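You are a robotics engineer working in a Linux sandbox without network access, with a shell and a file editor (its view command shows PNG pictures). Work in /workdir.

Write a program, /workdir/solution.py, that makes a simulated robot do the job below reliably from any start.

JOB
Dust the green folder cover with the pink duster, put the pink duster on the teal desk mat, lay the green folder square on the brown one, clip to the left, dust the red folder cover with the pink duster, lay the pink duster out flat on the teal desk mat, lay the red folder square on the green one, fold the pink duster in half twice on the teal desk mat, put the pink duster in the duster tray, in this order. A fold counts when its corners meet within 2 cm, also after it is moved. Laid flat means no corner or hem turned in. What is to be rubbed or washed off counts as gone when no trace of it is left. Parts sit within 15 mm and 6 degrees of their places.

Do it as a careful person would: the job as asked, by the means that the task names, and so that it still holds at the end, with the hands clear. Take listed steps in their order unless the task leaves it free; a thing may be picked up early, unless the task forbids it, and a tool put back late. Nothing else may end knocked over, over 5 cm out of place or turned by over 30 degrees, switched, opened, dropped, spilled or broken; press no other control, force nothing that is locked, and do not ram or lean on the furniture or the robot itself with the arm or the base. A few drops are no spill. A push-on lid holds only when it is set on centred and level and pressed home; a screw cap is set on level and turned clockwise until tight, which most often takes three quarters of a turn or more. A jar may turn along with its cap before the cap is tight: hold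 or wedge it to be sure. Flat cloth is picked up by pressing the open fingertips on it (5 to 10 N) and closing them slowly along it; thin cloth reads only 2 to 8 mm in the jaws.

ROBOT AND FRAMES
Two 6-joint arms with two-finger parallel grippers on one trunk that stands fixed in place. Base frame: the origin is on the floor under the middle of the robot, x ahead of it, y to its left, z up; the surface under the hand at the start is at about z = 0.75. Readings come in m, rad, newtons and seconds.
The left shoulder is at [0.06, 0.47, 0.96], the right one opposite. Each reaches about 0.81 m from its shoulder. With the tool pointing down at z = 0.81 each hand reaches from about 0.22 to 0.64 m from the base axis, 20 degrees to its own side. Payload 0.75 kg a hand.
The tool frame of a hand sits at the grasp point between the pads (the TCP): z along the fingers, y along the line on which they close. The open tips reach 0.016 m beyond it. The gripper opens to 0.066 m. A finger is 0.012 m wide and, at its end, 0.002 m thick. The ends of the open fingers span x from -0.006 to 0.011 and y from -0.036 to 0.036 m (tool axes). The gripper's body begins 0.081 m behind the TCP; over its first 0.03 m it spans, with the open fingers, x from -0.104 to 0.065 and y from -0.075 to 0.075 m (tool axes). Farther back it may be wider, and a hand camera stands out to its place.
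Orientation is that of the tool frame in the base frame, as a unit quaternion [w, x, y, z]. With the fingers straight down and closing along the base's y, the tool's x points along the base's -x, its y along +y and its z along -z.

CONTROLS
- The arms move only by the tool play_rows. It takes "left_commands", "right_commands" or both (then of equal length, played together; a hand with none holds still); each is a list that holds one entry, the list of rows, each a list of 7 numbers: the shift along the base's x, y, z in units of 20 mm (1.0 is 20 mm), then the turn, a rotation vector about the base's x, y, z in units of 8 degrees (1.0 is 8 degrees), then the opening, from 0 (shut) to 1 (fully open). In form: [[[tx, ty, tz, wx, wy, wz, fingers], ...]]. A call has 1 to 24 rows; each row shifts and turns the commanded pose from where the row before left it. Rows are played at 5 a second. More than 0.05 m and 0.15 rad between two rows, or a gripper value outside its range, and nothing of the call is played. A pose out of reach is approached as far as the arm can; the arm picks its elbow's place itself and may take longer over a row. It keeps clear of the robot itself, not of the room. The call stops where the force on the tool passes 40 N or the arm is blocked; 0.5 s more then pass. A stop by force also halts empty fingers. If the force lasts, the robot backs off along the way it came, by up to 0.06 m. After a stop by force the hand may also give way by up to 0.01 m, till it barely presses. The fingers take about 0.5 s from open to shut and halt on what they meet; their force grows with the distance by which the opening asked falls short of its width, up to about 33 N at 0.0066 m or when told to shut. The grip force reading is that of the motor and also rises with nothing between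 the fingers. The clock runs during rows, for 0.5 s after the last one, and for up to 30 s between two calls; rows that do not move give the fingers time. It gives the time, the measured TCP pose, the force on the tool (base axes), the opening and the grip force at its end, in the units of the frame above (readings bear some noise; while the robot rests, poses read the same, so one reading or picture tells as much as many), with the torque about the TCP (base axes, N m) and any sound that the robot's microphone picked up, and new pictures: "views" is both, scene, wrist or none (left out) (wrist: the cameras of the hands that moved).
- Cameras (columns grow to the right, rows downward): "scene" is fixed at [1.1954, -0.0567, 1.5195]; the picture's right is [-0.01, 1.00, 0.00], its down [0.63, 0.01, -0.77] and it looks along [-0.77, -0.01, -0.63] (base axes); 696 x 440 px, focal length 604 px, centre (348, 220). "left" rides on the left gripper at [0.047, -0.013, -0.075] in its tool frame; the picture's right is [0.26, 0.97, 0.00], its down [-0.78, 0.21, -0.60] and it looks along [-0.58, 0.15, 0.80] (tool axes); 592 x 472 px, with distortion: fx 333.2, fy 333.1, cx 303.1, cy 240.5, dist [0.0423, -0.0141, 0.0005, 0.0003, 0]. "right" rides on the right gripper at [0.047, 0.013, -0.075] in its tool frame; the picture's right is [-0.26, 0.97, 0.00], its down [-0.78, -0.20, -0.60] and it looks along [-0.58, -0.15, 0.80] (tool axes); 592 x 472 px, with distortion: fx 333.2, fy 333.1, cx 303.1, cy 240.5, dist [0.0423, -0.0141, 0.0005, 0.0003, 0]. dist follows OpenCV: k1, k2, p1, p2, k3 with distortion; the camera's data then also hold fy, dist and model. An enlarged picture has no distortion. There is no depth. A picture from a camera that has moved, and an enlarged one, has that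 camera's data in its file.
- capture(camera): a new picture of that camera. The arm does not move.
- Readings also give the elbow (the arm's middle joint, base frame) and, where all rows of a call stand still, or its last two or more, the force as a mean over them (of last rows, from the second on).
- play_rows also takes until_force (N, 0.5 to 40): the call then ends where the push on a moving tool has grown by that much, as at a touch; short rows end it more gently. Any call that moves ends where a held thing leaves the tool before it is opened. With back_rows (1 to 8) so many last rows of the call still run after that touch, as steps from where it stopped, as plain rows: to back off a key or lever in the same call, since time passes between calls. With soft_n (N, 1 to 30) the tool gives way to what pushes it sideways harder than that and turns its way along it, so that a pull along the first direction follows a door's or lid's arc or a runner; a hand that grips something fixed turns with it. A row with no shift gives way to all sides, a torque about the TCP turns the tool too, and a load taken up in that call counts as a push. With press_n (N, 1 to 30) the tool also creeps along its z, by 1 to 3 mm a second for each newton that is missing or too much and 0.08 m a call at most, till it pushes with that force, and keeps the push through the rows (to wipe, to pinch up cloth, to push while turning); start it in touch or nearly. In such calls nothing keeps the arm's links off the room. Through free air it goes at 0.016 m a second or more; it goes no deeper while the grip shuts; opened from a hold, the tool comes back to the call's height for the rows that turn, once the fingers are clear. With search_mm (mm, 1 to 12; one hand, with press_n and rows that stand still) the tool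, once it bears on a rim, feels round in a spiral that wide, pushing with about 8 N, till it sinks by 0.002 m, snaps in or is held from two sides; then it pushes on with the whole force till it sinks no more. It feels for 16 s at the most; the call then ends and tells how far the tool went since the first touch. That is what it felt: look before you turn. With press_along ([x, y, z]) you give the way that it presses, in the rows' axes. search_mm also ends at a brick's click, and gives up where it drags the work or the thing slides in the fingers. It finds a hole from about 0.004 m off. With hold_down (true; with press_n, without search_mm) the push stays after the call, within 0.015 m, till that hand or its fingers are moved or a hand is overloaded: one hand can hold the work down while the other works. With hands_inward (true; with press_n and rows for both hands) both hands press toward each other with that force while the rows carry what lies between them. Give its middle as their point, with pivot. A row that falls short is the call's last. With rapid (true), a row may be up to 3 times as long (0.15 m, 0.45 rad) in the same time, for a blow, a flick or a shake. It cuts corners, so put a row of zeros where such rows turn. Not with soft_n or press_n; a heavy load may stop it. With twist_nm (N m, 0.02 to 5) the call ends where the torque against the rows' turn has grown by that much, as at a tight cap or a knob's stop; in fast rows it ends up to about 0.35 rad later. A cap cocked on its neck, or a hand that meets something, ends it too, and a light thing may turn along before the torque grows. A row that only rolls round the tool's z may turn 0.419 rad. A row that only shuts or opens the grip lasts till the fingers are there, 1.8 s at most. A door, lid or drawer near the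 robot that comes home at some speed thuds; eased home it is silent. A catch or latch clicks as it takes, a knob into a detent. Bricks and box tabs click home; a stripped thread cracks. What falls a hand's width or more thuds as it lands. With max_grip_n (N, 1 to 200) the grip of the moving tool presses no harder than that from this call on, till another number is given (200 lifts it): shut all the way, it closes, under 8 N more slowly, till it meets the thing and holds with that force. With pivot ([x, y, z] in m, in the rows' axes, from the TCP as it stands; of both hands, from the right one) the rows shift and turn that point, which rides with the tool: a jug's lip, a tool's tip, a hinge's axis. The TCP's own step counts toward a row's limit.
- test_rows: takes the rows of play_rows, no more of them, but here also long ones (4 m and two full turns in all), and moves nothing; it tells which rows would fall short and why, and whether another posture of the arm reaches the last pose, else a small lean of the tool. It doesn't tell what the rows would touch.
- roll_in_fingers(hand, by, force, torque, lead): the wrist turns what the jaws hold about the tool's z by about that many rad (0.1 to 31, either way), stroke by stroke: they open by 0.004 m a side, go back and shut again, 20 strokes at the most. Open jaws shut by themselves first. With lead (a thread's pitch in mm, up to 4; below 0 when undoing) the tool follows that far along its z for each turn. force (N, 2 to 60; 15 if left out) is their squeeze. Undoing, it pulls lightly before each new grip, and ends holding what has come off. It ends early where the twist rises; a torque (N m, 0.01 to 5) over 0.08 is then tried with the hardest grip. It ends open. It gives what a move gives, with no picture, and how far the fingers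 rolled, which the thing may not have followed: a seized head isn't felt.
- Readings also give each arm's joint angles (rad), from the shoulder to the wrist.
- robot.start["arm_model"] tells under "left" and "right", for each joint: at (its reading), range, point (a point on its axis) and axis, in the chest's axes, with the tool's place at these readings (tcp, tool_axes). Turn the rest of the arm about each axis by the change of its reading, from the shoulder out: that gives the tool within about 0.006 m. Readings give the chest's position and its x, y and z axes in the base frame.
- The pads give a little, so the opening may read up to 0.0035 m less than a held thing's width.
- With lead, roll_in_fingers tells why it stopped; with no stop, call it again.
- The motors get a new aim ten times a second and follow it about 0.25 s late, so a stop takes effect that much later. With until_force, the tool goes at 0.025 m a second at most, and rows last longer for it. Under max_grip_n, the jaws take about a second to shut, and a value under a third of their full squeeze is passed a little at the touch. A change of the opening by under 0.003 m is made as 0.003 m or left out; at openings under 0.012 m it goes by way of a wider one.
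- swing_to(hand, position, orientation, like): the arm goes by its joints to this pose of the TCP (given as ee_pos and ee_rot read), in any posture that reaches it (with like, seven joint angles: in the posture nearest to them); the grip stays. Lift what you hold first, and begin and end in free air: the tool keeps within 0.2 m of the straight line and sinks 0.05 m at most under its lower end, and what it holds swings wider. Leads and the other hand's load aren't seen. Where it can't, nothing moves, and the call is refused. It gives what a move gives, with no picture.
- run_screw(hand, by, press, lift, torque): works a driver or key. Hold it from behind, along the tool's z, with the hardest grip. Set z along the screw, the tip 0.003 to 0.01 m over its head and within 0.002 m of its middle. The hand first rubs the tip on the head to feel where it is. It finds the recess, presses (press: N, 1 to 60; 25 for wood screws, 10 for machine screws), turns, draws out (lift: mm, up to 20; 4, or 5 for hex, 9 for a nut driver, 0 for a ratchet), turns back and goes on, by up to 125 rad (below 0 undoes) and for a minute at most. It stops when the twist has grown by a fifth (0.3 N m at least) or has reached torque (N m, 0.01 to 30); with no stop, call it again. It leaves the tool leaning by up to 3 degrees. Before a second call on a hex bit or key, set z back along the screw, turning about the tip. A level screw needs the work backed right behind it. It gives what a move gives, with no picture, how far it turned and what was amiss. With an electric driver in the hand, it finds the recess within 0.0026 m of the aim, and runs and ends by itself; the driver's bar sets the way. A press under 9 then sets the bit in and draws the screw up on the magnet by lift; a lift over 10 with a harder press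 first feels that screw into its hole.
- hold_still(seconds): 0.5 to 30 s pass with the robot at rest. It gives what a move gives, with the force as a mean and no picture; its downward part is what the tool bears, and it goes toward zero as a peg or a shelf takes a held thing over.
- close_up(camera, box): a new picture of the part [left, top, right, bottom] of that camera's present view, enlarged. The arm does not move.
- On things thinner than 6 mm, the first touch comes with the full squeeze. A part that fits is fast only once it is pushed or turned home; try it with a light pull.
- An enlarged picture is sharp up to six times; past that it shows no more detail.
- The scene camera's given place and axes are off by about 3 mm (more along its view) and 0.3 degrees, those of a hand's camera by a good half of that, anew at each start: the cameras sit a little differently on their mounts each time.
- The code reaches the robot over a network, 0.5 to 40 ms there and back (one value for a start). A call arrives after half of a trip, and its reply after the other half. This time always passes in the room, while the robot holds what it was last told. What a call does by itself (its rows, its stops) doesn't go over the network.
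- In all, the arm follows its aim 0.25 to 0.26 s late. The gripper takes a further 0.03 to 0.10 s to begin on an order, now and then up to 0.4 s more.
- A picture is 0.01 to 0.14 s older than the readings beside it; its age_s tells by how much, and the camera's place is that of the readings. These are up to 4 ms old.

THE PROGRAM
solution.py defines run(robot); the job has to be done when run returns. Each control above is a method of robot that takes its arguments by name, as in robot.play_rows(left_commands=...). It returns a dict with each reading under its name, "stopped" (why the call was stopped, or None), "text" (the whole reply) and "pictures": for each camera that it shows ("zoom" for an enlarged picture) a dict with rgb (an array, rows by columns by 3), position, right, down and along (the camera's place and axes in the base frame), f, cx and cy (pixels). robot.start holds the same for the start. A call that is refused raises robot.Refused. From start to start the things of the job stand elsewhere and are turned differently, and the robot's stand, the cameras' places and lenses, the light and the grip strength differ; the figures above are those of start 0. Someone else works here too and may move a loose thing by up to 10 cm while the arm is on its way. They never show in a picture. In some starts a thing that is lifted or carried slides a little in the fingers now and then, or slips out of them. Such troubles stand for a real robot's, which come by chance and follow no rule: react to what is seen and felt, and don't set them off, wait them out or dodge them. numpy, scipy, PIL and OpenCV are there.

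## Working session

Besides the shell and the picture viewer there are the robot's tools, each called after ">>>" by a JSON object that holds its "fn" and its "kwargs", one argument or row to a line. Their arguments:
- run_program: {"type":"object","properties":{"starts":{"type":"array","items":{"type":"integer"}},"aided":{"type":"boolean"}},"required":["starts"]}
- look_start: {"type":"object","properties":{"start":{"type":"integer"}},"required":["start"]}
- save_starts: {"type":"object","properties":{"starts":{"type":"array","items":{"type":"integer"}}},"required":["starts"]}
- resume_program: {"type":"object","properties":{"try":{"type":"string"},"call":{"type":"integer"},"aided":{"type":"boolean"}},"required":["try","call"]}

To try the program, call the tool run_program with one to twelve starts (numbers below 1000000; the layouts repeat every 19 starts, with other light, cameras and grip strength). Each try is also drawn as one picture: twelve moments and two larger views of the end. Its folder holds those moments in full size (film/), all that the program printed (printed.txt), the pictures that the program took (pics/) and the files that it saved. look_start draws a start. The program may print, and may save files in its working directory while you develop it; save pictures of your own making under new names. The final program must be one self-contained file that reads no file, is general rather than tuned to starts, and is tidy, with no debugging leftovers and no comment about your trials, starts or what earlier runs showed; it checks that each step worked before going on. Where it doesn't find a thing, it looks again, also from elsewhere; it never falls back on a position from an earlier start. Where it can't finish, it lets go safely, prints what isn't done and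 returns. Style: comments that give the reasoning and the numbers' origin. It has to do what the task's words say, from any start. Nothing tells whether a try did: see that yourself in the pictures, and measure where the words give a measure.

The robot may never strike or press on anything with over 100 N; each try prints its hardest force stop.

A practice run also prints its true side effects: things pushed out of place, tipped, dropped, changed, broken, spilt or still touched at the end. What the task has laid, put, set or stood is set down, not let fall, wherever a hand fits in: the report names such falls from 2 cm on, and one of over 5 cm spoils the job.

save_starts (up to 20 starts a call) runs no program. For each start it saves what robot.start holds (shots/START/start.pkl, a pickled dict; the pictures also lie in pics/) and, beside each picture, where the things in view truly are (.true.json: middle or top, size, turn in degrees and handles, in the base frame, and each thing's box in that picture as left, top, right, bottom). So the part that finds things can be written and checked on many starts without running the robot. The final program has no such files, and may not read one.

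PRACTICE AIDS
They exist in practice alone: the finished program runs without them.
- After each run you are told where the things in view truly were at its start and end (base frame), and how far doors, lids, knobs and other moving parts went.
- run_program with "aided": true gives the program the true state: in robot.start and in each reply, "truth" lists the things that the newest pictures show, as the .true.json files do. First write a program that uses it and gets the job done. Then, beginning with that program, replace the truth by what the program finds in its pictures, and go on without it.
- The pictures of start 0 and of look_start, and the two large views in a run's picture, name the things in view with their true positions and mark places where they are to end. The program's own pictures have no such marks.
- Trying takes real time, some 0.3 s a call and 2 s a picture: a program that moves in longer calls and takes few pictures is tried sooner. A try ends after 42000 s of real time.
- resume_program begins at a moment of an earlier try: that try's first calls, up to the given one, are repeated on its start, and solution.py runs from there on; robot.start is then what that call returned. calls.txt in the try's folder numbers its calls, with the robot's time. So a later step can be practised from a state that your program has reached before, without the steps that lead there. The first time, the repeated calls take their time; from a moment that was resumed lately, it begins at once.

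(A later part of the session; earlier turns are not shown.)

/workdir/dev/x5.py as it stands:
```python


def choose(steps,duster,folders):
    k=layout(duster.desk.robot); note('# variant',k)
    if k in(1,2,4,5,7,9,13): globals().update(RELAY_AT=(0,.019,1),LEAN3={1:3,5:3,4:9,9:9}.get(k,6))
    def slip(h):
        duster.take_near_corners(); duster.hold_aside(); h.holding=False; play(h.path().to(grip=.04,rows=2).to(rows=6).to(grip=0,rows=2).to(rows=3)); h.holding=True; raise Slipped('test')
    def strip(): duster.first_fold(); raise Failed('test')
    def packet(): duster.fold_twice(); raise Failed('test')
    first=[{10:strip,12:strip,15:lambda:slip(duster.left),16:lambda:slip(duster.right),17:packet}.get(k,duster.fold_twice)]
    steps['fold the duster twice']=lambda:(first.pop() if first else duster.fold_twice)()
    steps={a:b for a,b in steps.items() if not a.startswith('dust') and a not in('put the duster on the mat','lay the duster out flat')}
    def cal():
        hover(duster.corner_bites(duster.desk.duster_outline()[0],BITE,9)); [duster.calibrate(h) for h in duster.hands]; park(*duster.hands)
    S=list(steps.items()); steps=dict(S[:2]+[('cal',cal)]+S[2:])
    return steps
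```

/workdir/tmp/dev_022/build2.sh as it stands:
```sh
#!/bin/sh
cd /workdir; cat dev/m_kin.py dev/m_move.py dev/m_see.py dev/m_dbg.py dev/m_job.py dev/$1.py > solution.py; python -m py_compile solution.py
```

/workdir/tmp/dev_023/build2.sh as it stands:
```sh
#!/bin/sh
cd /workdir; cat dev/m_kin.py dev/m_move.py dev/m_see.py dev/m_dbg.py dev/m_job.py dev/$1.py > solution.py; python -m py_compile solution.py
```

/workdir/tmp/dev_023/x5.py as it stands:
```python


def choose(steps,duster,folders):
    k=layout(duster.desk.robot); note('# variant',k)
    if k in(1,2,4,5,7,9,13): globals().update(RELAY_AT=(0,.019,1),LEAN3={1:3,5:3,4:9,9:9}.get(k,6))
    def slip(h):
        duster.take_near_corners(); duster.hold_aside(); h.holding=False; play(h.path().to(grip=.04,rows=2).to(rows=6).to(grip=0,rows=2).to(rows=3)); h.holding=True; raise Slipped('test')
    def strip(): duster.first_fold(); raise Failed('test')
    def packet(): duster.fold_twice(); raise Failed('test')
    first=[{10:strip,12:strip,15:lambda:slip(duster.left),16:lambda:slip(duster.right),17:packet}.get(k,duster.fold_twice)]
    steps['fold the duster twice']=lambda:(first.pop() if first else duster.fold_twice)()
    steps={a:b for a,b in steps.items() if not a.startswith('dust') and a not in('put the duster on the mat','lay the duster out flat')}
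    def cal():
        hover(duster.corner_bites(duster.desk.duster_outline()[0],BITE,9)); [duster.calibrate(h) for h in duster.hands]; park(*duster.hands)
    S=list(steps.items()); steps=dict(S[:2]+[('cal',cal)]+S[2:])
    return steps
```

```bash
cd /workdir && cp tmp/dev_022/x5.py dev/x5.py && cat dev/x5.py && sh dev/build2.sh x5 && cat dev/foldsum.py; python -c "
for s in (7012,7013,7015,7018,7019,7021,7022,7023,7024,7025,7028,7029): print(s,s%19)"
```

```text
def choose(steps,duster,folders):
    steps={a:b for a,b in steps.items() if not a.startswith('dust') and a not in('put the duster on the mat','lay the duster out flat')}
    def cal():
        hover(duster.corner_bites(duster.desk.duster_outline()[0],BITE,9)); [duster.calibrate(h) for h in duster.hands]; park(*duster.hands)
    S=list(steps.items()); steps=dict(S[:2]+[('cal',cal)]+S[2:])
    return steps
import re,glob,sys,numpy as np
# corners relative to bottom-right (c2) in the strip's axes (ahead, across) for each stage
for f in sorted(glob.glob(f'runs/{sys.argv[1]}_*/trace.txt')):
    t=open(f).read(); L=t.split('### fold the duster twice')
    if len(L)<2: continue
    v=re.search(r'# variant (.*)',t); a=re.findall(r'across \[\s*(\S+)\s+(\S+)\s*\] corner \[(.*)\]',t)
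    R=np.eye(2); ref=None
    if a: c=np.array(a[0][:2],float); R=np.array([[c[1],-c[0]],c]); ref=np.array(a[0][2].split(),float)
    print(f[14:18],v and v[1],'yaw',round(np.degrees(np.arctan2(R[0,1],R[0,0]))))
    for l in '\n'.join(L[1:]).split('\n'):
        m=re.match(r'## (\w+) (\[\[.*\]\])',l)
        if m and m[1] in sys.argv[2].split(','):
            o=np.array([[int(x) for x in r.split()] for r in re.findall(r'\[([-\d ]+)\]',m[2])])
            g=max(np.linalg.norm((a-b)[:2]) for a in o for b in o); Q=np.eye(2) if m[1] in('end','in','wall') else R
            r=lambda d:'%3d %3d'%tuple(np.round(Q@d[:2]))
            if g>100: print(f"  {m[1]:8} L top-bot {r(o[0]-o[3])} R top-bot {r(o[1]-o[2])}")
            else: print(f"  {m[1]:8} c1 {r(o[1]-o[2])} c0 {r(o[0]-o[2])} c3 {r(o[3]-o[2])} gap {g:2.0f} z",*(o[[1,0,3],2]-o[2,2]),'' if ref is None or Q is not R else ' c2 '+r(o[2,:2]-ref))
        elif len(sys.argv)>3 and re.match(sys.argv[3],l) or 'Failed:' in l or 'Blocked:' in l: print('    ',l[:44])
7012 1
7013 2
7015 4
7018 7
7019 8
7021 10
7022 11
7023 12
7024 13
7025 14
7028 17
7029 18
```

>>> {"fn": "run_program", "kwargs": {
  "starts": [7012,7013,7015,7018,7019,7021,7022,7023,7024,7025,7028,7029],
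  "aided": true
}}

```text
start 7012: the program ran to its end; ended at 413 s after 359 calls; force stops 0; side effects: none; picture: runs/024_start7012/film.png
truly, at the start (base frame, m): pink duster middle [0.489, -0.089, 0.759], its own corners [[0.357, 0.059, 0.758], [0.351, -0.233, 0.757], [0.62, -0.237, 0.757], [0.625, 0.042, 0.757]], 98% lying open; green folder cover middle [0.44, 0.258, 0.812], turned to -0.0 degrees (shut 0.0, open 182.0); teal desk mat top [0.489, -0.088, 0.754], turned -91.0 degrees; green folder middle [0.444, 0.271, 0.806], turned -86.0 degrees; red folder cover middle [0.439, 0.286, 0.798], turned to -0.0 degrees (shut 0.0, open 182.0); red folder middle [0.443, 0.299, 0.792], turned -87.0 degrees; teal desk mat middle [0.489, -0.088, 0.752], turned -91.0 degrees; stationery drawer middle [0.414, 0.0, 0.637], slid to 0.0 (shut 0.0, open 0.27)
truly, at the end (base frame, m): pink duster middle [0.399, 0.271, 0.766], its own corners [[0.339, 0.201, 0.77], [0.346, 0.187, 0.762], [0.337, 0.196, 0.76], [0.341, 0.209, 0.778]], 27% lying open; green folder cover middle [0.471, -0.44, 0.791], turned to -0.0 degrees (shut 0.0, open 182.0); teal desk mat top [0.489, -0.088, 0.754], turned -91.0 degrees; green folder middle [0.476, -0.426, 0.785], turned -90.0 degrees; red folder cover middle [0.468, -0.441, 0.805], turned to -0.0 degrees (shut 0.0, open 182.0); red folder middle [0.473, -0.427, 0.799], turned -90.0 degrees; dust tray top [0.449, 0.266, 0.754], turned -88.0 degrees; duster tray middle [0.449, 0.266, 0.767], turned -88.0 degrees; brown folder middle [0.48, -0.425, 0.771], turned -89.0 degrees; teal desk mat middle [0.489, -0.088, 0.752], turned -91.0 degrees
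truly, parts that move: green folder cover turns from 0 (shut) to 182 (open) degrees: -0 at the start, -0 to 0.1 on the way, -0 at the end; red folder cover turns from 0 (shut) to 182 (open) degrees: -0 at the start, -0 to -0 on the way, -0 at the end; stationery drawer slides from 0 (shut) to 270 (open) mm: 0 at the start, 0 to 0 on the way, 0 at the end; brown folder cover turns from 0 (shut) to 182 (open) degrees: -0 at the start, -0 to -0 on the way, -0 at the end; grey folder cover turns from 0 (shut) to 182 (open) degrees: -0 at the start, -0 to -0 on the way, -0 at the end
Done.

start 7013: the program ran to its end; ended at 292 s after 256 calls; force stops 0; side effects: none; picture: runs/024_start7013/film.png
truly, at the start (base frame, m): pink duster middle [0.48, -0.085, 0.759], its own corners [[0.346, 0.06, 0.758], [0.345, -0.232, 0.757], [0.614, -0.23, 0.757], [0.614, 0.048, 0.757]], 98% lying open; green folder cover middle [0.458, 0.258, 0.812], turned to -0.0 degrees (shut 0.0, open 182.0); teal desk mat top [0.48, -0.085, 0.754], turned -90.0 degrees; green folder middle [0.463, 0.272, 0.806], turned -89.0 degrees; red folder cover middle [0.458, 0.286, 0.798], turned to -0.0 degrees (shut 0.0, open 182.0); red folder middle [0.463, 0.3, 0.792], turned -90.0 degrees; duster tray middle [0.463, 0.284, 0.767], turned -90.0 degrees; teal desk mat middle [0.48, -0.085, 0.752], turned -90.0 degrees; index card middle [0.71, 0.32, 0.751], turned -87.0 degrees; stationery drawer middle [0.414, 0.0, 0.637], slid to 0.0 (shut 0.0, open 0.27); rubber stamp middle [0.81, 0.33, 0.789], turned -85.0 degrees
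truly, at the end (base frame, m): pink duster middle [0.427, 0.271, 0.766], its own corners [[0.368, 0.203, 0.771], [0.363, 0.195, 0.764], [0.36, 0.197, 0.759], [0.367, 0.212, 0.777]], 27% lying open; green folder cover middle [0.476, -0.438, 0.791], turned to -0.0 degrees (shut 0.0, open 182.0); teal desk mat top [0.48, -0.085, 0.754], turned -90.0 degrees; green folder middle [0.48, -0.424, 0.785], turned -89.0 degrees; red folder cover middle [0.475, -0.439, 0.805], turned to -0.0 degrees (shut 0.0, open 182.0); red folder middle [0.479, -0.426, 0.799], turned -89.0 degrees; dust tray top [0.466, 0.268, 0.754], turned -91.0 degrees; duster tray middle [0.466, 0.268, 0.767], turned -91.0 degrees; teal desk mat middle [0.48, -0.085, 0.752], turned -90.0 degrees; brown folder middle [0.48, -0.425, 0.771], turned -89.0 degrees
truly, parts that move: green folder cover turns from 0 (shut) to 182 (open) degrees: -0 at the start, -0 to 1.1 on the way, -0 at the end; red folder cover turns from 0 (shut) to 182 (open) degrees: -0 at the start, -0 to -0 on the way, -0 at the end; stationery drawer slides from 0 (shut) to 270 (open) mm: 0 at the start, 0 to 0 on the way, 0 at the end; brown folder cover turns from 0 (shut) to 182 (open) degrees: -0 at the start, -0 to -0 on the way, -0 at the end; grey folder cover turns from 0 (shut) to 182 (open) degrees: -0 at the start, -0 to -0 on the way, -0 at the end
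Done.

start 7015: the program ran to its end; ended at 355 s after 305 calls; force stops 0; side effects: none; picture: runs/024_start7015/film.png
truly, at the start (base frame, m): pink duster middle [0.43, -0.185, 0.759], its own corners [[0.296, -0.04, 0.758], [0.295, -0.332, 0.757], [0.564, -0.331, 0.757], [0.564, -0.053, 0.757]], 98% lying open; green folder cover middle [0.381, 0.138, 0.812], turned to -0.0 degrees (shut 0.0, open 182.0); teal desk mat top [0.43, -0.185, 0.754], turned -90.0 degrees; green folder middle [0.386, 0.151, 0.806], turned -92.0 degrees; red folder cover middle [0.382, 0.166, 0.798], turned to -0.0 degrees (shut 0.0, open 182.0); red folder middle [0.387, 0.179, 0.792], turned -93.0 degrees; teal desk mat middle [0.43, -0.185, 0.752], turned -90.0 degrees; duster tray middle [0.387, 0.164, 0.767], turned -93.0 degrees
truly, at the end (base frame, m): pink duster middle [0.368, 0.182, 0.767], its own corners [[0.307, 0.106, 0.772], [0.304, 0.11, 0.764], [0.3, 0.113, 0.76], [0.31, 0.121, 0.777]], 27% lying open; teal desk mat top [0.43, -0.185, 0.754], turned -90.0 degrees; green folder middle [0.426, -0.523, 0.785], turned -90.0 degrees; red folder cover middle [0.424, -0.533, 0.805], turned to -0.0 degrees (shut 0.0, open 182.0); red folder middle [0.429, -0.52, 0.799], turned -91.0 degrees; dust tray top [0.386, 0.168, 0.754], turned -94.0 degrees; duster tray middle [0.386, 0.168, 0.767], turned -94.0 degrees; teal desk mat middle [0.43, -0.185, 0.752], turned -90.0 degrees
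truly, parts that move: green folder cover turns from 0 (shut) to 182 (open) degrees: -0 at the start, -0 to 3 on the way, -0 at the end; red folder cover turns from 0 (shut) to 182 (open) degrees: -0 at the start, -0 to 0.7 on the way, -0 at the end; stationery drawer slides from 0 (shut) to 270 (open) mm: 0 at the start, 0 to 0 on the way, 0 at the end; brown folder cover turns from 0 (shut) to 182 (open) degrees: -0 at the start, -0 to -0 on the way, -0 at the end; grey folder cover turns from 0 (shut) to 182 (open) degrees: -0 at the start, -0 to -0 on the way, -0 at the end; cleaning drawer slides from 0 (shut) to 270 (open) mm: 0 at the start, 0 to 0 on the way, 0 at the end; black-spined folder cover turns from 0 (shut) to 182 (open) degrees: -0 at the start, -0 to -0 on the way, -0 at the end
Done.

start 7018: the program ran to its end; ended at 349 s after 310 calls; force stops 0; side effects: none; picture: runs/024_start7018/film.png
truly, at the start (base frame, m): pink duster middle [0.48, -0.085, 0.759], its own corners [[0.346, 0.06, 0.758], [0.345, -0.232, 0.757], [0.614, -0.231, 0.757], [0.614, 0.047, 0.757]], 98% lying open; green folder cover middle [0.454, 0.238, 0.812], turned to -0.0 degrees (shut 0.0, open 182.0); teal desk mat top [0.48, -0.085, 0.754], turned -90.0 degrees; green folder middle [0.458, 0.252, 0.806], turned -89.0 degrees; red folder cover middle [0.454, 0.266, 0.798], turned to -0.0 degrees (shut 0.0, open 182.0); red folder middle [0.458, 0.28, 0.792], turned -90.0 degrees; teal desk mat middle [0.48, -0.085, 0.752], turned -90.0 degrees; duster tray middle [0.458, 0.264, 0.767], turned -90.0 degrees; index card middle [0.71, 0.32, 0.751], turned -87.0 degrees
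truly, at the end (base frame, m): pink duster middle [0.425, 0.265, 0.766], its own corners [[0.374, 0.179, 0.769], [0.377, 0.183, 0.761], [0.37, 0.195, 0.758], [0.375, 0.191, 0.776]], 27% lying open; green folder cover middle [0.475, -0.444, 0.791], turned to -0.0 degrees (shut 0.0, open 182.0); teal desk mat top [0.48, -0.085, 0.754], turned -90.0 degrees; green folder middle [0.48, -0.431, 0.785], turned -90.0 degrees; red folder cover middle [0.472, -0.441, 0.805], turned to -0.0 degrees (shut 0.0, open 182.0); red folder middle [0.477, -0.428, 0.799], turned -93.0 degrees; dust tray top [0.463, 0.251, 0.754], turned -89.0 degrees; duster tray middle [0.463, 0.251, 0.767], turned -89.0 degrees
truly, parts that move: green folder cover turns from 0 (shut) to 182 (open) degrees: -0 at the start, -0 to 0.3 on the way, -0 at the end; red folder cover turns from 0 (shut) to 182 (open) degrees: -0 at the start, -0 to 0.4 on the way, -0 at the end; brown folder cover turns from 0 (shut) to 182 (open) degrees: -0 at the start, -0 to -0 on the way, -0 at the end; grey folder cover turns from 0 (shut) to 182 (open) degrees: -0 at the start, -0 to -0 on the way, -0 at the end; stationery drawer slides from 0 (shut) to 270 (open) mm: 0 at the start, 0 to 0 on the way, 0 at the end
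Done.

start 7019: the program ran to its end; ended at 298 s after 257 calls; force stops 0; side effects: none; picture: runs/024_start7019/film.png
truly, at the start (base frame, m): pink duster middle [0.497, -0.086, 0.759], its own corners [[0.362, 0.058, 0.758], [0.363, -0.234, 0.757], [0.633, -0.23, 0.757], [0.63, 0.048, 0.757]], 98% lying open; green folder cover middle [0.435, 0.213, 0.812], turned to -0.0 degrees (shut 0.0, open 182.0); teal desk mat top [0.497, -0.086, 0.754], turned -90.0 degrees; green folder middle [0.439, 0.227, 0.806], turned -86.0 degrees; red folder cover middle [0.434, 0.241, 0.798], turned to -0.0 degrees (shut 0.0, open 182.0); red folder middle [0.438, 0.255, 0.792], turned -87.0 degrees; duster tray middle [0.438, 0.239, 0.767], turned -87.0 degrees; teal desk mat middle [0.497, -0.086, 0.752], turned -90.0 degrees; stationery drawer middle [0.414, 0.0, 0.637], slid to 0.0 (shut 0.0, open 0.27)
truly, at the end (base frame, m): pink duster middle [0.408, 0.239, 0.767], its own corners [[0.352, 0.157, 0.77], [0.354, 0.162, 0.761], [0.351, 0.165, 0.757], [0.352, 0.171, 0.777]], 26% lying open; green folder cover middle [0.474, -0.439, 0.791], turned to -0.0 degrees (shut 0.0, open 182.0); teal desk mat top [0.497, -0.086, 0.754], turned -90.0 degrees; green folder middle [0.479, -0.426, 0.785], turned -91.0 degrees; red folder cover middle [0.468, -0.44, 0.805], turned to -0.0 degrees (shut 0.0, open 182.0); red folder middle [0.473, -0.426, 0.799], turned -90.0 degrees; dust tray top [0.439, 0.241, 0.754], turned -88.0 degrees; duster tray middle [0.439, 0.241, 0.767], turned -88.0 degrees
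truly, parts that move: green folder cover turns from 0 (shut) to 182 (open) degrees: -0 at the start, -0 to -0 on the way, -0 at the end; red folder cover turns from 0 (shut) to 182 (open) degrees: -0 at the start, -0 to -0 on the way, -0 at the end; stationery drawer slides from 0 (shut) to 270 (open) mm: 0 at the start, 0 to 0 on the way, 0 at the end; brown folder cover turns from 0 (shut) to 182 (open) degrees: -0 at the start, -0 to -0 on the way, -0 at the end; grey folder cover turns from 0 (shut) to 182 (open) degrees: -0 at the start, -0 to -0 on the way, -0 at the end
Done.

start 7021: the program ran to its end; ended at 279 s after 242 calls; force stops 0; side effects: none; picture: runs/024_start7021/film.png
truly, at the start (base frame, m): pink duster middle [0.444, -0.244, 0.759], its own corners [[0.304, -0.104, 0.758], [0.316, -0.396, 0.757], [0.585, -0.383, 0.757], [0.572, -0.105, 0.757]], 99% lying open; green folder cover middle [0.381, 0.088, 0.812], turned to -0.0 degrees (shut 0.0, open 182.0); teal desk mat top [0.444, -0.243, 0.754], turned -88.0 degrees; green folder middle [0.385, 0.102, 0.806], turned -89.0 degrees; red folder cover middle [0.381, 0.116, 0.798], turned to -0.0 degrees (shut 0.0, open 182.0); red folder middle [0.385, 0.13, 0.792], turned -90.0 degrees; dust tray top [0.385, 0.114, 0.754], turned -90.0 degrees; duster tray middle [0.385, 0.114, 0.767], turned -90.0 degrees; teal desk mat middle [0.444, -0.243, 0.752], turned -88.0 degrees; index card middle [0.66, 0.17, 0.751], turned -87.0 degrees
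truly, at the end (base frame, m): pink duster middle [0.34, 0.135, 0.767], its own corners [[0.277, 0.063, 0.77], [0.28, 0.06, 0.76], [0.277, 0.07, 0.757], [0.281, 0.07, 0.776]], 25% lying open; teal desk mat top [0.444, -0.243, 0.754], turned -88.0 degrees; green folder middle [0.431, -0.576, 0.785], turned -89.0 degrees; red folder cover middle [0.429, -0.591, 0.805], turned to -0.0 degrees (shut 0.0, open 182.0); red folder middle [0.433, -0.578, 0.799], turned -89.0 degrees; dust tray top [0.384, 0.132, 0.754], turned -92.0 degrees; duster tray middle [0.384, 0.132, 0.767], turned -92.0 degrees; teal desk mat middle [0.444, -0.243, 0.752], turned -88.0 degrees; stationery drawer middle [0.364, -0.15, 0.637], slid to 0.0 (shut 0.0, open 0.27)
truly, parts that move: green folder cover turns from 0 (shut) to 182 (open) degrees: -0 at the start, -0 to 1.2 on the way, -0 at the end; red folder cover turns from 0 (shut) to 182 (open) degrees: -0 at the start, -0 to 1.3 on the way, -0 at the end; stationery drawer slides from 0 (shut) to 270 (open) mm: 0 at the start, 0 to 0 on the way, 0 at the end; brown folder cover turns from 0 (shut) to 182 (open) degrees: -0 at the start, -0 to -0 on the way, -0 at the end; grey folder cover turns from 0 (shut) to 182 (open) degrees: -0 at the start, -0 to -0 on the way, -0 at the end; black-spined folder cover turns from 0 (shut) to 182 (open) degrees: -0 at the start, -0 to -0 on the way, -0 at the end
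Done.

start 7022: the program ran to its end; ended at 415 s after 357 calls; force stops 0; side effects: none; picture: runs/024_start7022/film.png
truly, at the start (base frame, m): pink duster middle [0.48, -0.085, 0.759], its own corners [[0.346, 0.06, 0.758], [0.345, -0.232, 0.757], [0.614, -0.231, 0.757], [0.614, 0.047, 0.757]], 98% lying open; green folder cover middle [0.499, 0.243, 0.812], turned to -0.0 degrees (shut 0.0, open 182.0); teal desk mat top [0.48, -0.085, 0.754], turned -90.0 degrees; green folder middle [0.504, 0.257, 0.806], turned -90.0 degrees; red folder cover middle [0.499, 0.271, 0.798], turned to -0.0 degrees (shut 0.0, open 182.0); red folder middle [0.504, 0.285, 0.792], turned -91.0 degrees; duster tray middle [0.504, 0.269, 0.767], turned -91.0 degrees; teal desk mat middle [0.48, -0.085, 0.752], turned -90.0 degrees; stationery drawer middle [0.414, 0.0, 0.637], slid to 0.0 (shut 0.0, open 0.27)
truly, at the end (base frame, m): pink duster middle [0.461, 0.267, 0.766], its own corners [[0.399, 0.194, 0.771], [0.401, 0.192, 0.763], [0.397, 0.194, 0.758], [0.4, 0.207, 0.777]], 25% lying open; green folder cover middle [0.478, -0.447, 0.791], turned to -0.0 degrees (shut 0.0, open 182.0); teal desk mat top [0.478, -0.107, 0.754], turned -88.0 degrees; green folder middle [0.482, -0.433, 0.785], turned -86.0 degrees; red folder cover middle [0.478, -0.45, 0.805], turned to -0.0 degrees (shut 0.0, open 182.0); red folder middle [0.481, -0.436, 0.799], turned -85.0 degrees; dust tray top [0.503, 0.264, 0.754], turned -90.0 degrees; teal desk mat middle [0.478, -0.107, 0.752], turned -88.0 degrees; duster tray middle [0.503, 0.264, 0.767], turned -90.0 degrees
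truly, parts that move: green folder cover turns from 0 (shut) to 182 (open) degrees: -0 at the start, -0 to 0.4 on the way, -0 at the end; red folder cover turns from 0 (shut) to 182 (open) degrees: -0 at the start, -0 to 0.6 on the way, -0 at the end; stationery drawer slides from 0 (shut) to 270 (open) mm: 0 at the start, 0 to 0 on the way, 0 at the end; brown folder cover turns from 0 (shut) to 182 (open) degrees: -0 at the start, -0 to -0 on the way, -0 at the end; grey folder cover turns from 0 (shut) to 182 (open) degrees: -0 at the start, -0 to -0 on the way, -0 at the end
Done.

start 7023: the program ran to its end; ended at 360 s after 313 calls; force stops 0; side effects: none; picture: runs/024_start7023/film.png
truly, at the start (base frame, m): pink duster middle [0.484, -0.095, 0.759], its own corners [[0.355, 0.055, 0.758], [0.344, -0.237, 0.757], [0.613, -0.245, 0.757], [0.622, 0.033, 0.757]], 99% lying open; green folder cover middle [0.477, 0.244, 0.812], turned to -0.0 degrees (shut 0.0, open 182.0); teal desk mat top [0.484, -0.095, 0.754], turned -92.0 degrees; green folder middle [0.481, 0.257, 0.806], turned -88.0 degrees; red folder cover middle [0.476, 0.272, 0.798], turned to -0.0 degrees (shut 0.0, open 182.0); red folder middle [0.481, 0.285, 0.792], turned -89.0 degrees; teal desk mat middle [0.484, -0.095, 0.752], turned -92.0 degrees; duster tray middle [0.481, 0.27, 0.767], turned -89.0 degrees; index card middle [0.71, 0.32, 0.751], turned -87.0 degrees
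truly, at the end (base frame, m): pink duster middle [0.437, 0.274, 0.766], its own corners [[0.376, 0.202, 0.771], [0.375, 0.198, 0.762], [0.373, 0.2, 0.757], [0.379, 0.213, 0.778]], 27% lying open; green folder cover middle [0.476, -0.444, 0.791], turned to -0.0 degrees (shut 0.0, open 182.0); teal desk mat top [0.484, -0.097, 0.754], turned -92.0 degrees; green folder middle [0.48, -0.43, 0.785], turned -89.0 degrees; red folder cover middle [0.473, -0.449, 0.805], turned to -0.0 degrees (shut 0.0, open 182.0); red folder middle [0.477, -0.435, 0.799], turned -88.0 degrees; dust tray top [0.48, 0.268, 0.754], turned -91.0 degrees; duster tray middle [0.48, 0.268, 0.767], turned -91.0 degrees
truly, parts that move: green folder cover turns from 0 (shut) to 182 (open) degrees: -0 at the start, -0 to 1.1 on the way, -0 at the end; red folder cover turns from 0 (shut) to 182 (open) degrees: -0 at the start, -0 to 1.4 on the way, -0 at the end; brown folder cover turns from 0 (shut) to 182 (open) degrees: -0 at the start, -0 to -0 on the way, -0 at the end; grey folder cover turns from 0 (shut) to 182 (open) degrees: -0 at the start, -0 to -0 on the way, -0 at the end; stationery drawer slides from 0 (shut) to 270 (open) mm: 0 at the start, 0 to 0 on the way, 0 at the end
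Done.

start 7024: the program ran to its end; ended at 384 s after 336 calls; force stops 0; side effects: none; picture: runs/024_start7024/film.png
truly, at the start (base frame, m): pink duster middle [0.555, -0.09, 0.759], its own corners [[0.417, 0.052, 0.758], [0.425, -0.24, 0.757], [0.694, -0.231, 0.757], [0.685, 0.047, 0.757]], 98% lying open; green folder cover middle [0.494, 0.242, 0.812], turned to -0.0 degrees (shut 0.0, open 182.0); teal desk mat top [0.556, -0.089, 0.754], turned -88.0 degrees; green folder middle [0.499, 0.256, 0.806], turned -90.0 degrees; red folder cover middle [0.494, 0.27, 0.798], turned to -0.0 degrees (shut 0.0, open 182.0); red folder middle [0.499, 0.284, 0.792], turned -91.0 degrees; teal desk mat middle [0.556, -0.089, 0.752], turned -88.0 degrees; duster tray middle [0.499, 0.268, 0.767], turned -91.0 degrees
truly, at the end (base frame, m): pink duster middle [0.462, 0.272, 0.767], its own corners [[0.401, 0.197, 0.769], [0.403, 0.195, 0.761], [0.4, 0.202, 0.757], [0.403, 0.208, 0.777]], 26% lying open; green folder cover middle [0.525, -0.445, 0.791], turned to -0.0 degrees (shut 0.0, open 182.0); teal desk mat top [0.556, -0.09, 0.754], turned -88.0 degrees; green folder middle [0.529, -0.431, 0.785], turned -90.0 degrees; red folder cover middle [0.528, -0.446, 0.805], turned to -0.0 degrees (shut 0.0, open 182.0); red folder middle [0.533, -0.433, 0.799], turned -90.0 degrees; dust tray top [0.503, 0.265, 0.754], turned -92.0 degrees; duster tray middle [0.503, 0.265, 0.767], turned -92.0 degrees
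truly, parts that move: green folder cover turns from 0 (shut) to 182 (open) degrees: -0 at the start, -0 to 0.5 on the way, -0 at the end; red folder cover turns from 0 (shut) to 182 (open) degrees: -0 at the start, -0 to -0 on the way, -0 at the end; brown folder cover turns from 0 (shut) to 182 (open) degrees: -0 at the start, -0 to -0 on the way, -0 at the end; grey folder cover turns from 0 (shut) to 182 (open) degrees: -0 at the start, -0 to -0 on the way, -0 at the end; stationery drawer slides from 0 (shut) to 270 (open) mm: 0 at the start, 0 to 0 on the way, 0 at the end
Done.

start 7025: the program ran to its end; ended at 312 s after 272 calls; force stops 0; side effects: none; picture: runs/024_start7025/film.png
truly, at the start (base frame, m): pink duster middle [0.43, -0.185, 0.759], its own corners [[0.296, -0.04, 0.758], [0.295, -0.332, 0.757], [0.564, -0.331, 0.757], [0.564, -0.053, 0.757]], 98% lying open; green folder cover middle [0.397, 0.154, 0.812], turned to -0.0 degrees (shut 0.0, open 182.0); teal desk mat top [0.43, -0.185, 0.754], turned -90.0 degrees; green folder middle [0.402, 0.167, 0.806], turned -90.0 degrees; red folder cover middle [0.398, 0.182, 0.798], turned to -0.0 degrees (shut 0.0, open 182.0); red folder middle [0.402, 0.195, 0.792], turned -91.0 degrees; duster tray middle [0.402, 0.18, 0.767], turned -91.0 degrees; teal desk mat middle [0.43, -0.185, 0.752], turned -90.0 degrees; index card middle [0.66, 0.22, 0.751], turned -87.0 degrees; stationery drawer middle [0.364, -0.1, 0.637], slid to 0.0 (shut 0.0, open 0.27)
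truly, at the end (base frame, m): pink duster middle [0.361, 0.186, 0.767], its own corners [[0.294, 0.112, 0.767], [0.294, 0.121, 0.761], [0.295, 0.129, 0.757], [0.299, 0.121, 0.778]], 27% lying open; teal desk mat top [0.43, -0.185, 0.754], turned -90.0 degrees; green folder middle [0.426, -0.526, 0.785], turned -89.0 degrees; red folder cover middle [0.423, -0.543, 0.805], turned to -0.0 degrees (shut 0.0, open 182.0); red folder middle [0.427, -0.53, 0.799], turned -89.0 degrees; dust tray top [0.403, 0.184, 0.754], turned -93.0 degrees; duster tray middle [0.403, 0.184, 0.767], turned -93.0 degrees; teal desk mat middle [0.43, -0.185, 0.752], turned -90.0 degrees
truly, parts that move: green folder cover turns from 0 (shut) to 182 (open) degrees: -0 at the start, -0 to 1.5 on the way, -0 at the end; red folder cover turns from 0 (shut) to 182 (open) degrees: -0 at the start, -0 to 1.4 on the way, -0 at the end; stationery drawer slides from 0 (shut) to 270 (open) mm: 0 at the start, 0 to 0 on the way, 0 at the end; brown folder cover turns from 0 (shut) to 182 (open) degrees: -0 at the start, -0 to -0 on the way, -0 at the end; grey folder cover turns from 0 (shut) to 182 (open) degrees: -0 at the start, -0 to -0 on the way, -0 at the end
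Done.

start 7028: the program ran to its end; ended at 355 s after 307 calls; force stops 0; side effects: none; picture: runs/024_start7028/film.png
truly, at the start (base frame, m): pink duster middle [0.502, -0.092, 0.759], its own corners [[0.37, 0.055, 0.758], [0.365, -0.236, 0.757], [0.634, -0.239, 0.757], [0.638, 0.039, 0.757]], 98% lying open; green folder cover middle [0.486, 0.248, 0.812], turned to -0.0 degrees (shut 0.0, open 182.0); teal desk mat top [0.502, -0.092, 0.754], turned -91.0 degrees; green folder middle [0.491, 0.262, 0.806], turned -90.0 degrees; red folder cover middle [0.487, 0.277, 0.798], turned to -0.0 degrees (shut 0.0, open 182.0); red folder middle [0.492, 0.29, 0.792], turned -91.0 degrees; teal desk mat middle [0.502, -0.092, 0.752], turned -91.0 degrees; duster tray middle [0.491, 0.274, 0.767], turned -91.0 degrees
truly, at the end (base frame, m): pink duster middle [0.44, 0.275, 0.767], its own corners [[0.374, 0.203, 0.769], [0.37, 0.206, 0.76], [0.368, 0.214, 0.757], [0.382, 0.212, 0.778]], 26% lying open; green folder cover middle [0.472, -0.442, 0.791], turned to -0.0 degrees (shut 0.0, open 182.0); teal desk mat top [0.501, -0.096, 0.754], turned -90.0 degrees; green folder middle [0.477, -0.428, 0.785], turned -89.0 degrees; red folder cover middle [0.477, -0.441, 0.805], turned to -0.0 degrees (shut 0.0, open 182.0); red folder middle [0.481, -0.427, 0.799], turned -89.0 degrees; dust tray top [0.49, 0.267, 0.754], turned -96.0 degrees; duster tray middle [0.49, 0.267, 0.767], turned -96.0 degrees
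truly, parts that move: green folder cover turns from 0 (shut) to 182 (open) degrees: -0 at the start, -0 to 0.9 on the way, -0 at the end; red folder cover turns from 0 (shut) to 182 (open) degrees: -0 at the start, -0 to 1 on the way, -0 at the end; brown folder cover turns from 0 (shut) to 182 (open) degrees: -0 at the start, -0 to -0 on the way, -0 at the end; grey folder cover turns from 0 (shut) to 182 (open) degrees: -0 at the start, -0 to -0 on the way, -0 at the end; black-spined folder cover turns from 0 (shut) to 182 (open) degrees: -0 at the start, -0 to -0 on the way, -0 at the end; stationery drawer slides from 0 (shut) to 270 (open) mm: 0 at the start, 0 to 0 on the way, 0 at the end
Done.

start 7029: the program ran to its end; ended at 366 s after 322 calls; force stops 0; side effects: none; picture: runs/024_start7029/film.png
truly, at the start (base frame, m): pink duster middle [0.51, -0.088, 0.759], its own corners [[0.374, 0.055, 0.758], [0.378, -0.237, 0.757], [0.647, -0.231, 0.757], [0.642, 0.047, 0.757]], 100% lying open; green folder cover middle [0.455, 0.257, 0.812], turned to -0.0 degrees (shut 0.0, open 182.0); teal desk mat top [0.511, -0.088, 0.754], turned -89.0 degrees; green folder middle [0.459, 0.27, 0.806], turned -87.0 degrees; red folder cover middle [0.454, 0.285, 0.798], turned to -0.0 degrees (shut 0.0, open 182.0); red folder middle [0.458, 0.298, 0.792], turned -88.0 degrees; teal desk mat middle [0.511, -0.088, 0.752], turned -89.0 degrees; duster tray middle [0.459, 0.283, 0.767], turned -88.0 degrees; brown folder middle [0.48, -0.425, 0.771], turned -89.0 degrees
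truly, at the end (base frame, m): pink duster middle [0.439, 0.287, 0.766], its own corners [[0.395, 0.198, 0.77], [0.395, 0.201, 0.761], [0.391, 0.21, 0.758], [0.393, 0.212, 0.777]], 27% lying open; green folder cover middle [0.478, -0.441, 0.791], turned to -0.0 degrees (shut 0.0, open 182.0); teal desk mat top [0.511, -0.088, 0.754], turned -89.0 degrees; green folder middle [0.483, -0.428, 0.785], turned -91.0 degrees; red folder cover middle [0.474, -0.437, 0.805], turned to -0.0 degrees (shut 0.0, open 182.0); red folder middle [0.479, -0.423, 0.799], turned -92.0 degrees; dust tray top [0.465, 0.281, 0.754], turned -85.0 degrees; duster tray middle [0.465, 0.281, 0.767], turned -85.0 degrees; brown folder middle [0.48, -0.425, 0.771], turned -89.0 degrees
truly, parts that move: green folder cover turns from 0 (shut) to 182 (open) degrees: -0 at the start, -0 to 1.2 on the way, -0 at the end; red folder cover turns from 0 (shut) to 182 (open) degrees: -0 at the start, -0 to 1.3 on the way, -0 at the end; brown folder cover turns from 0 (shut) to 182 (open) degrees: -0 at the start, -0 to -0 on the way, -0 at the end; grey folder cover turns from 0 (shut) to 182 (open) degrees: -0 at the start, -0 to -0 on the way, -0 at the end; stationery drawer slides from 0 (shut) to 270 (open) mm: 0 at the start, 0 to 0 on the way, 0 at the end
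Done.
```

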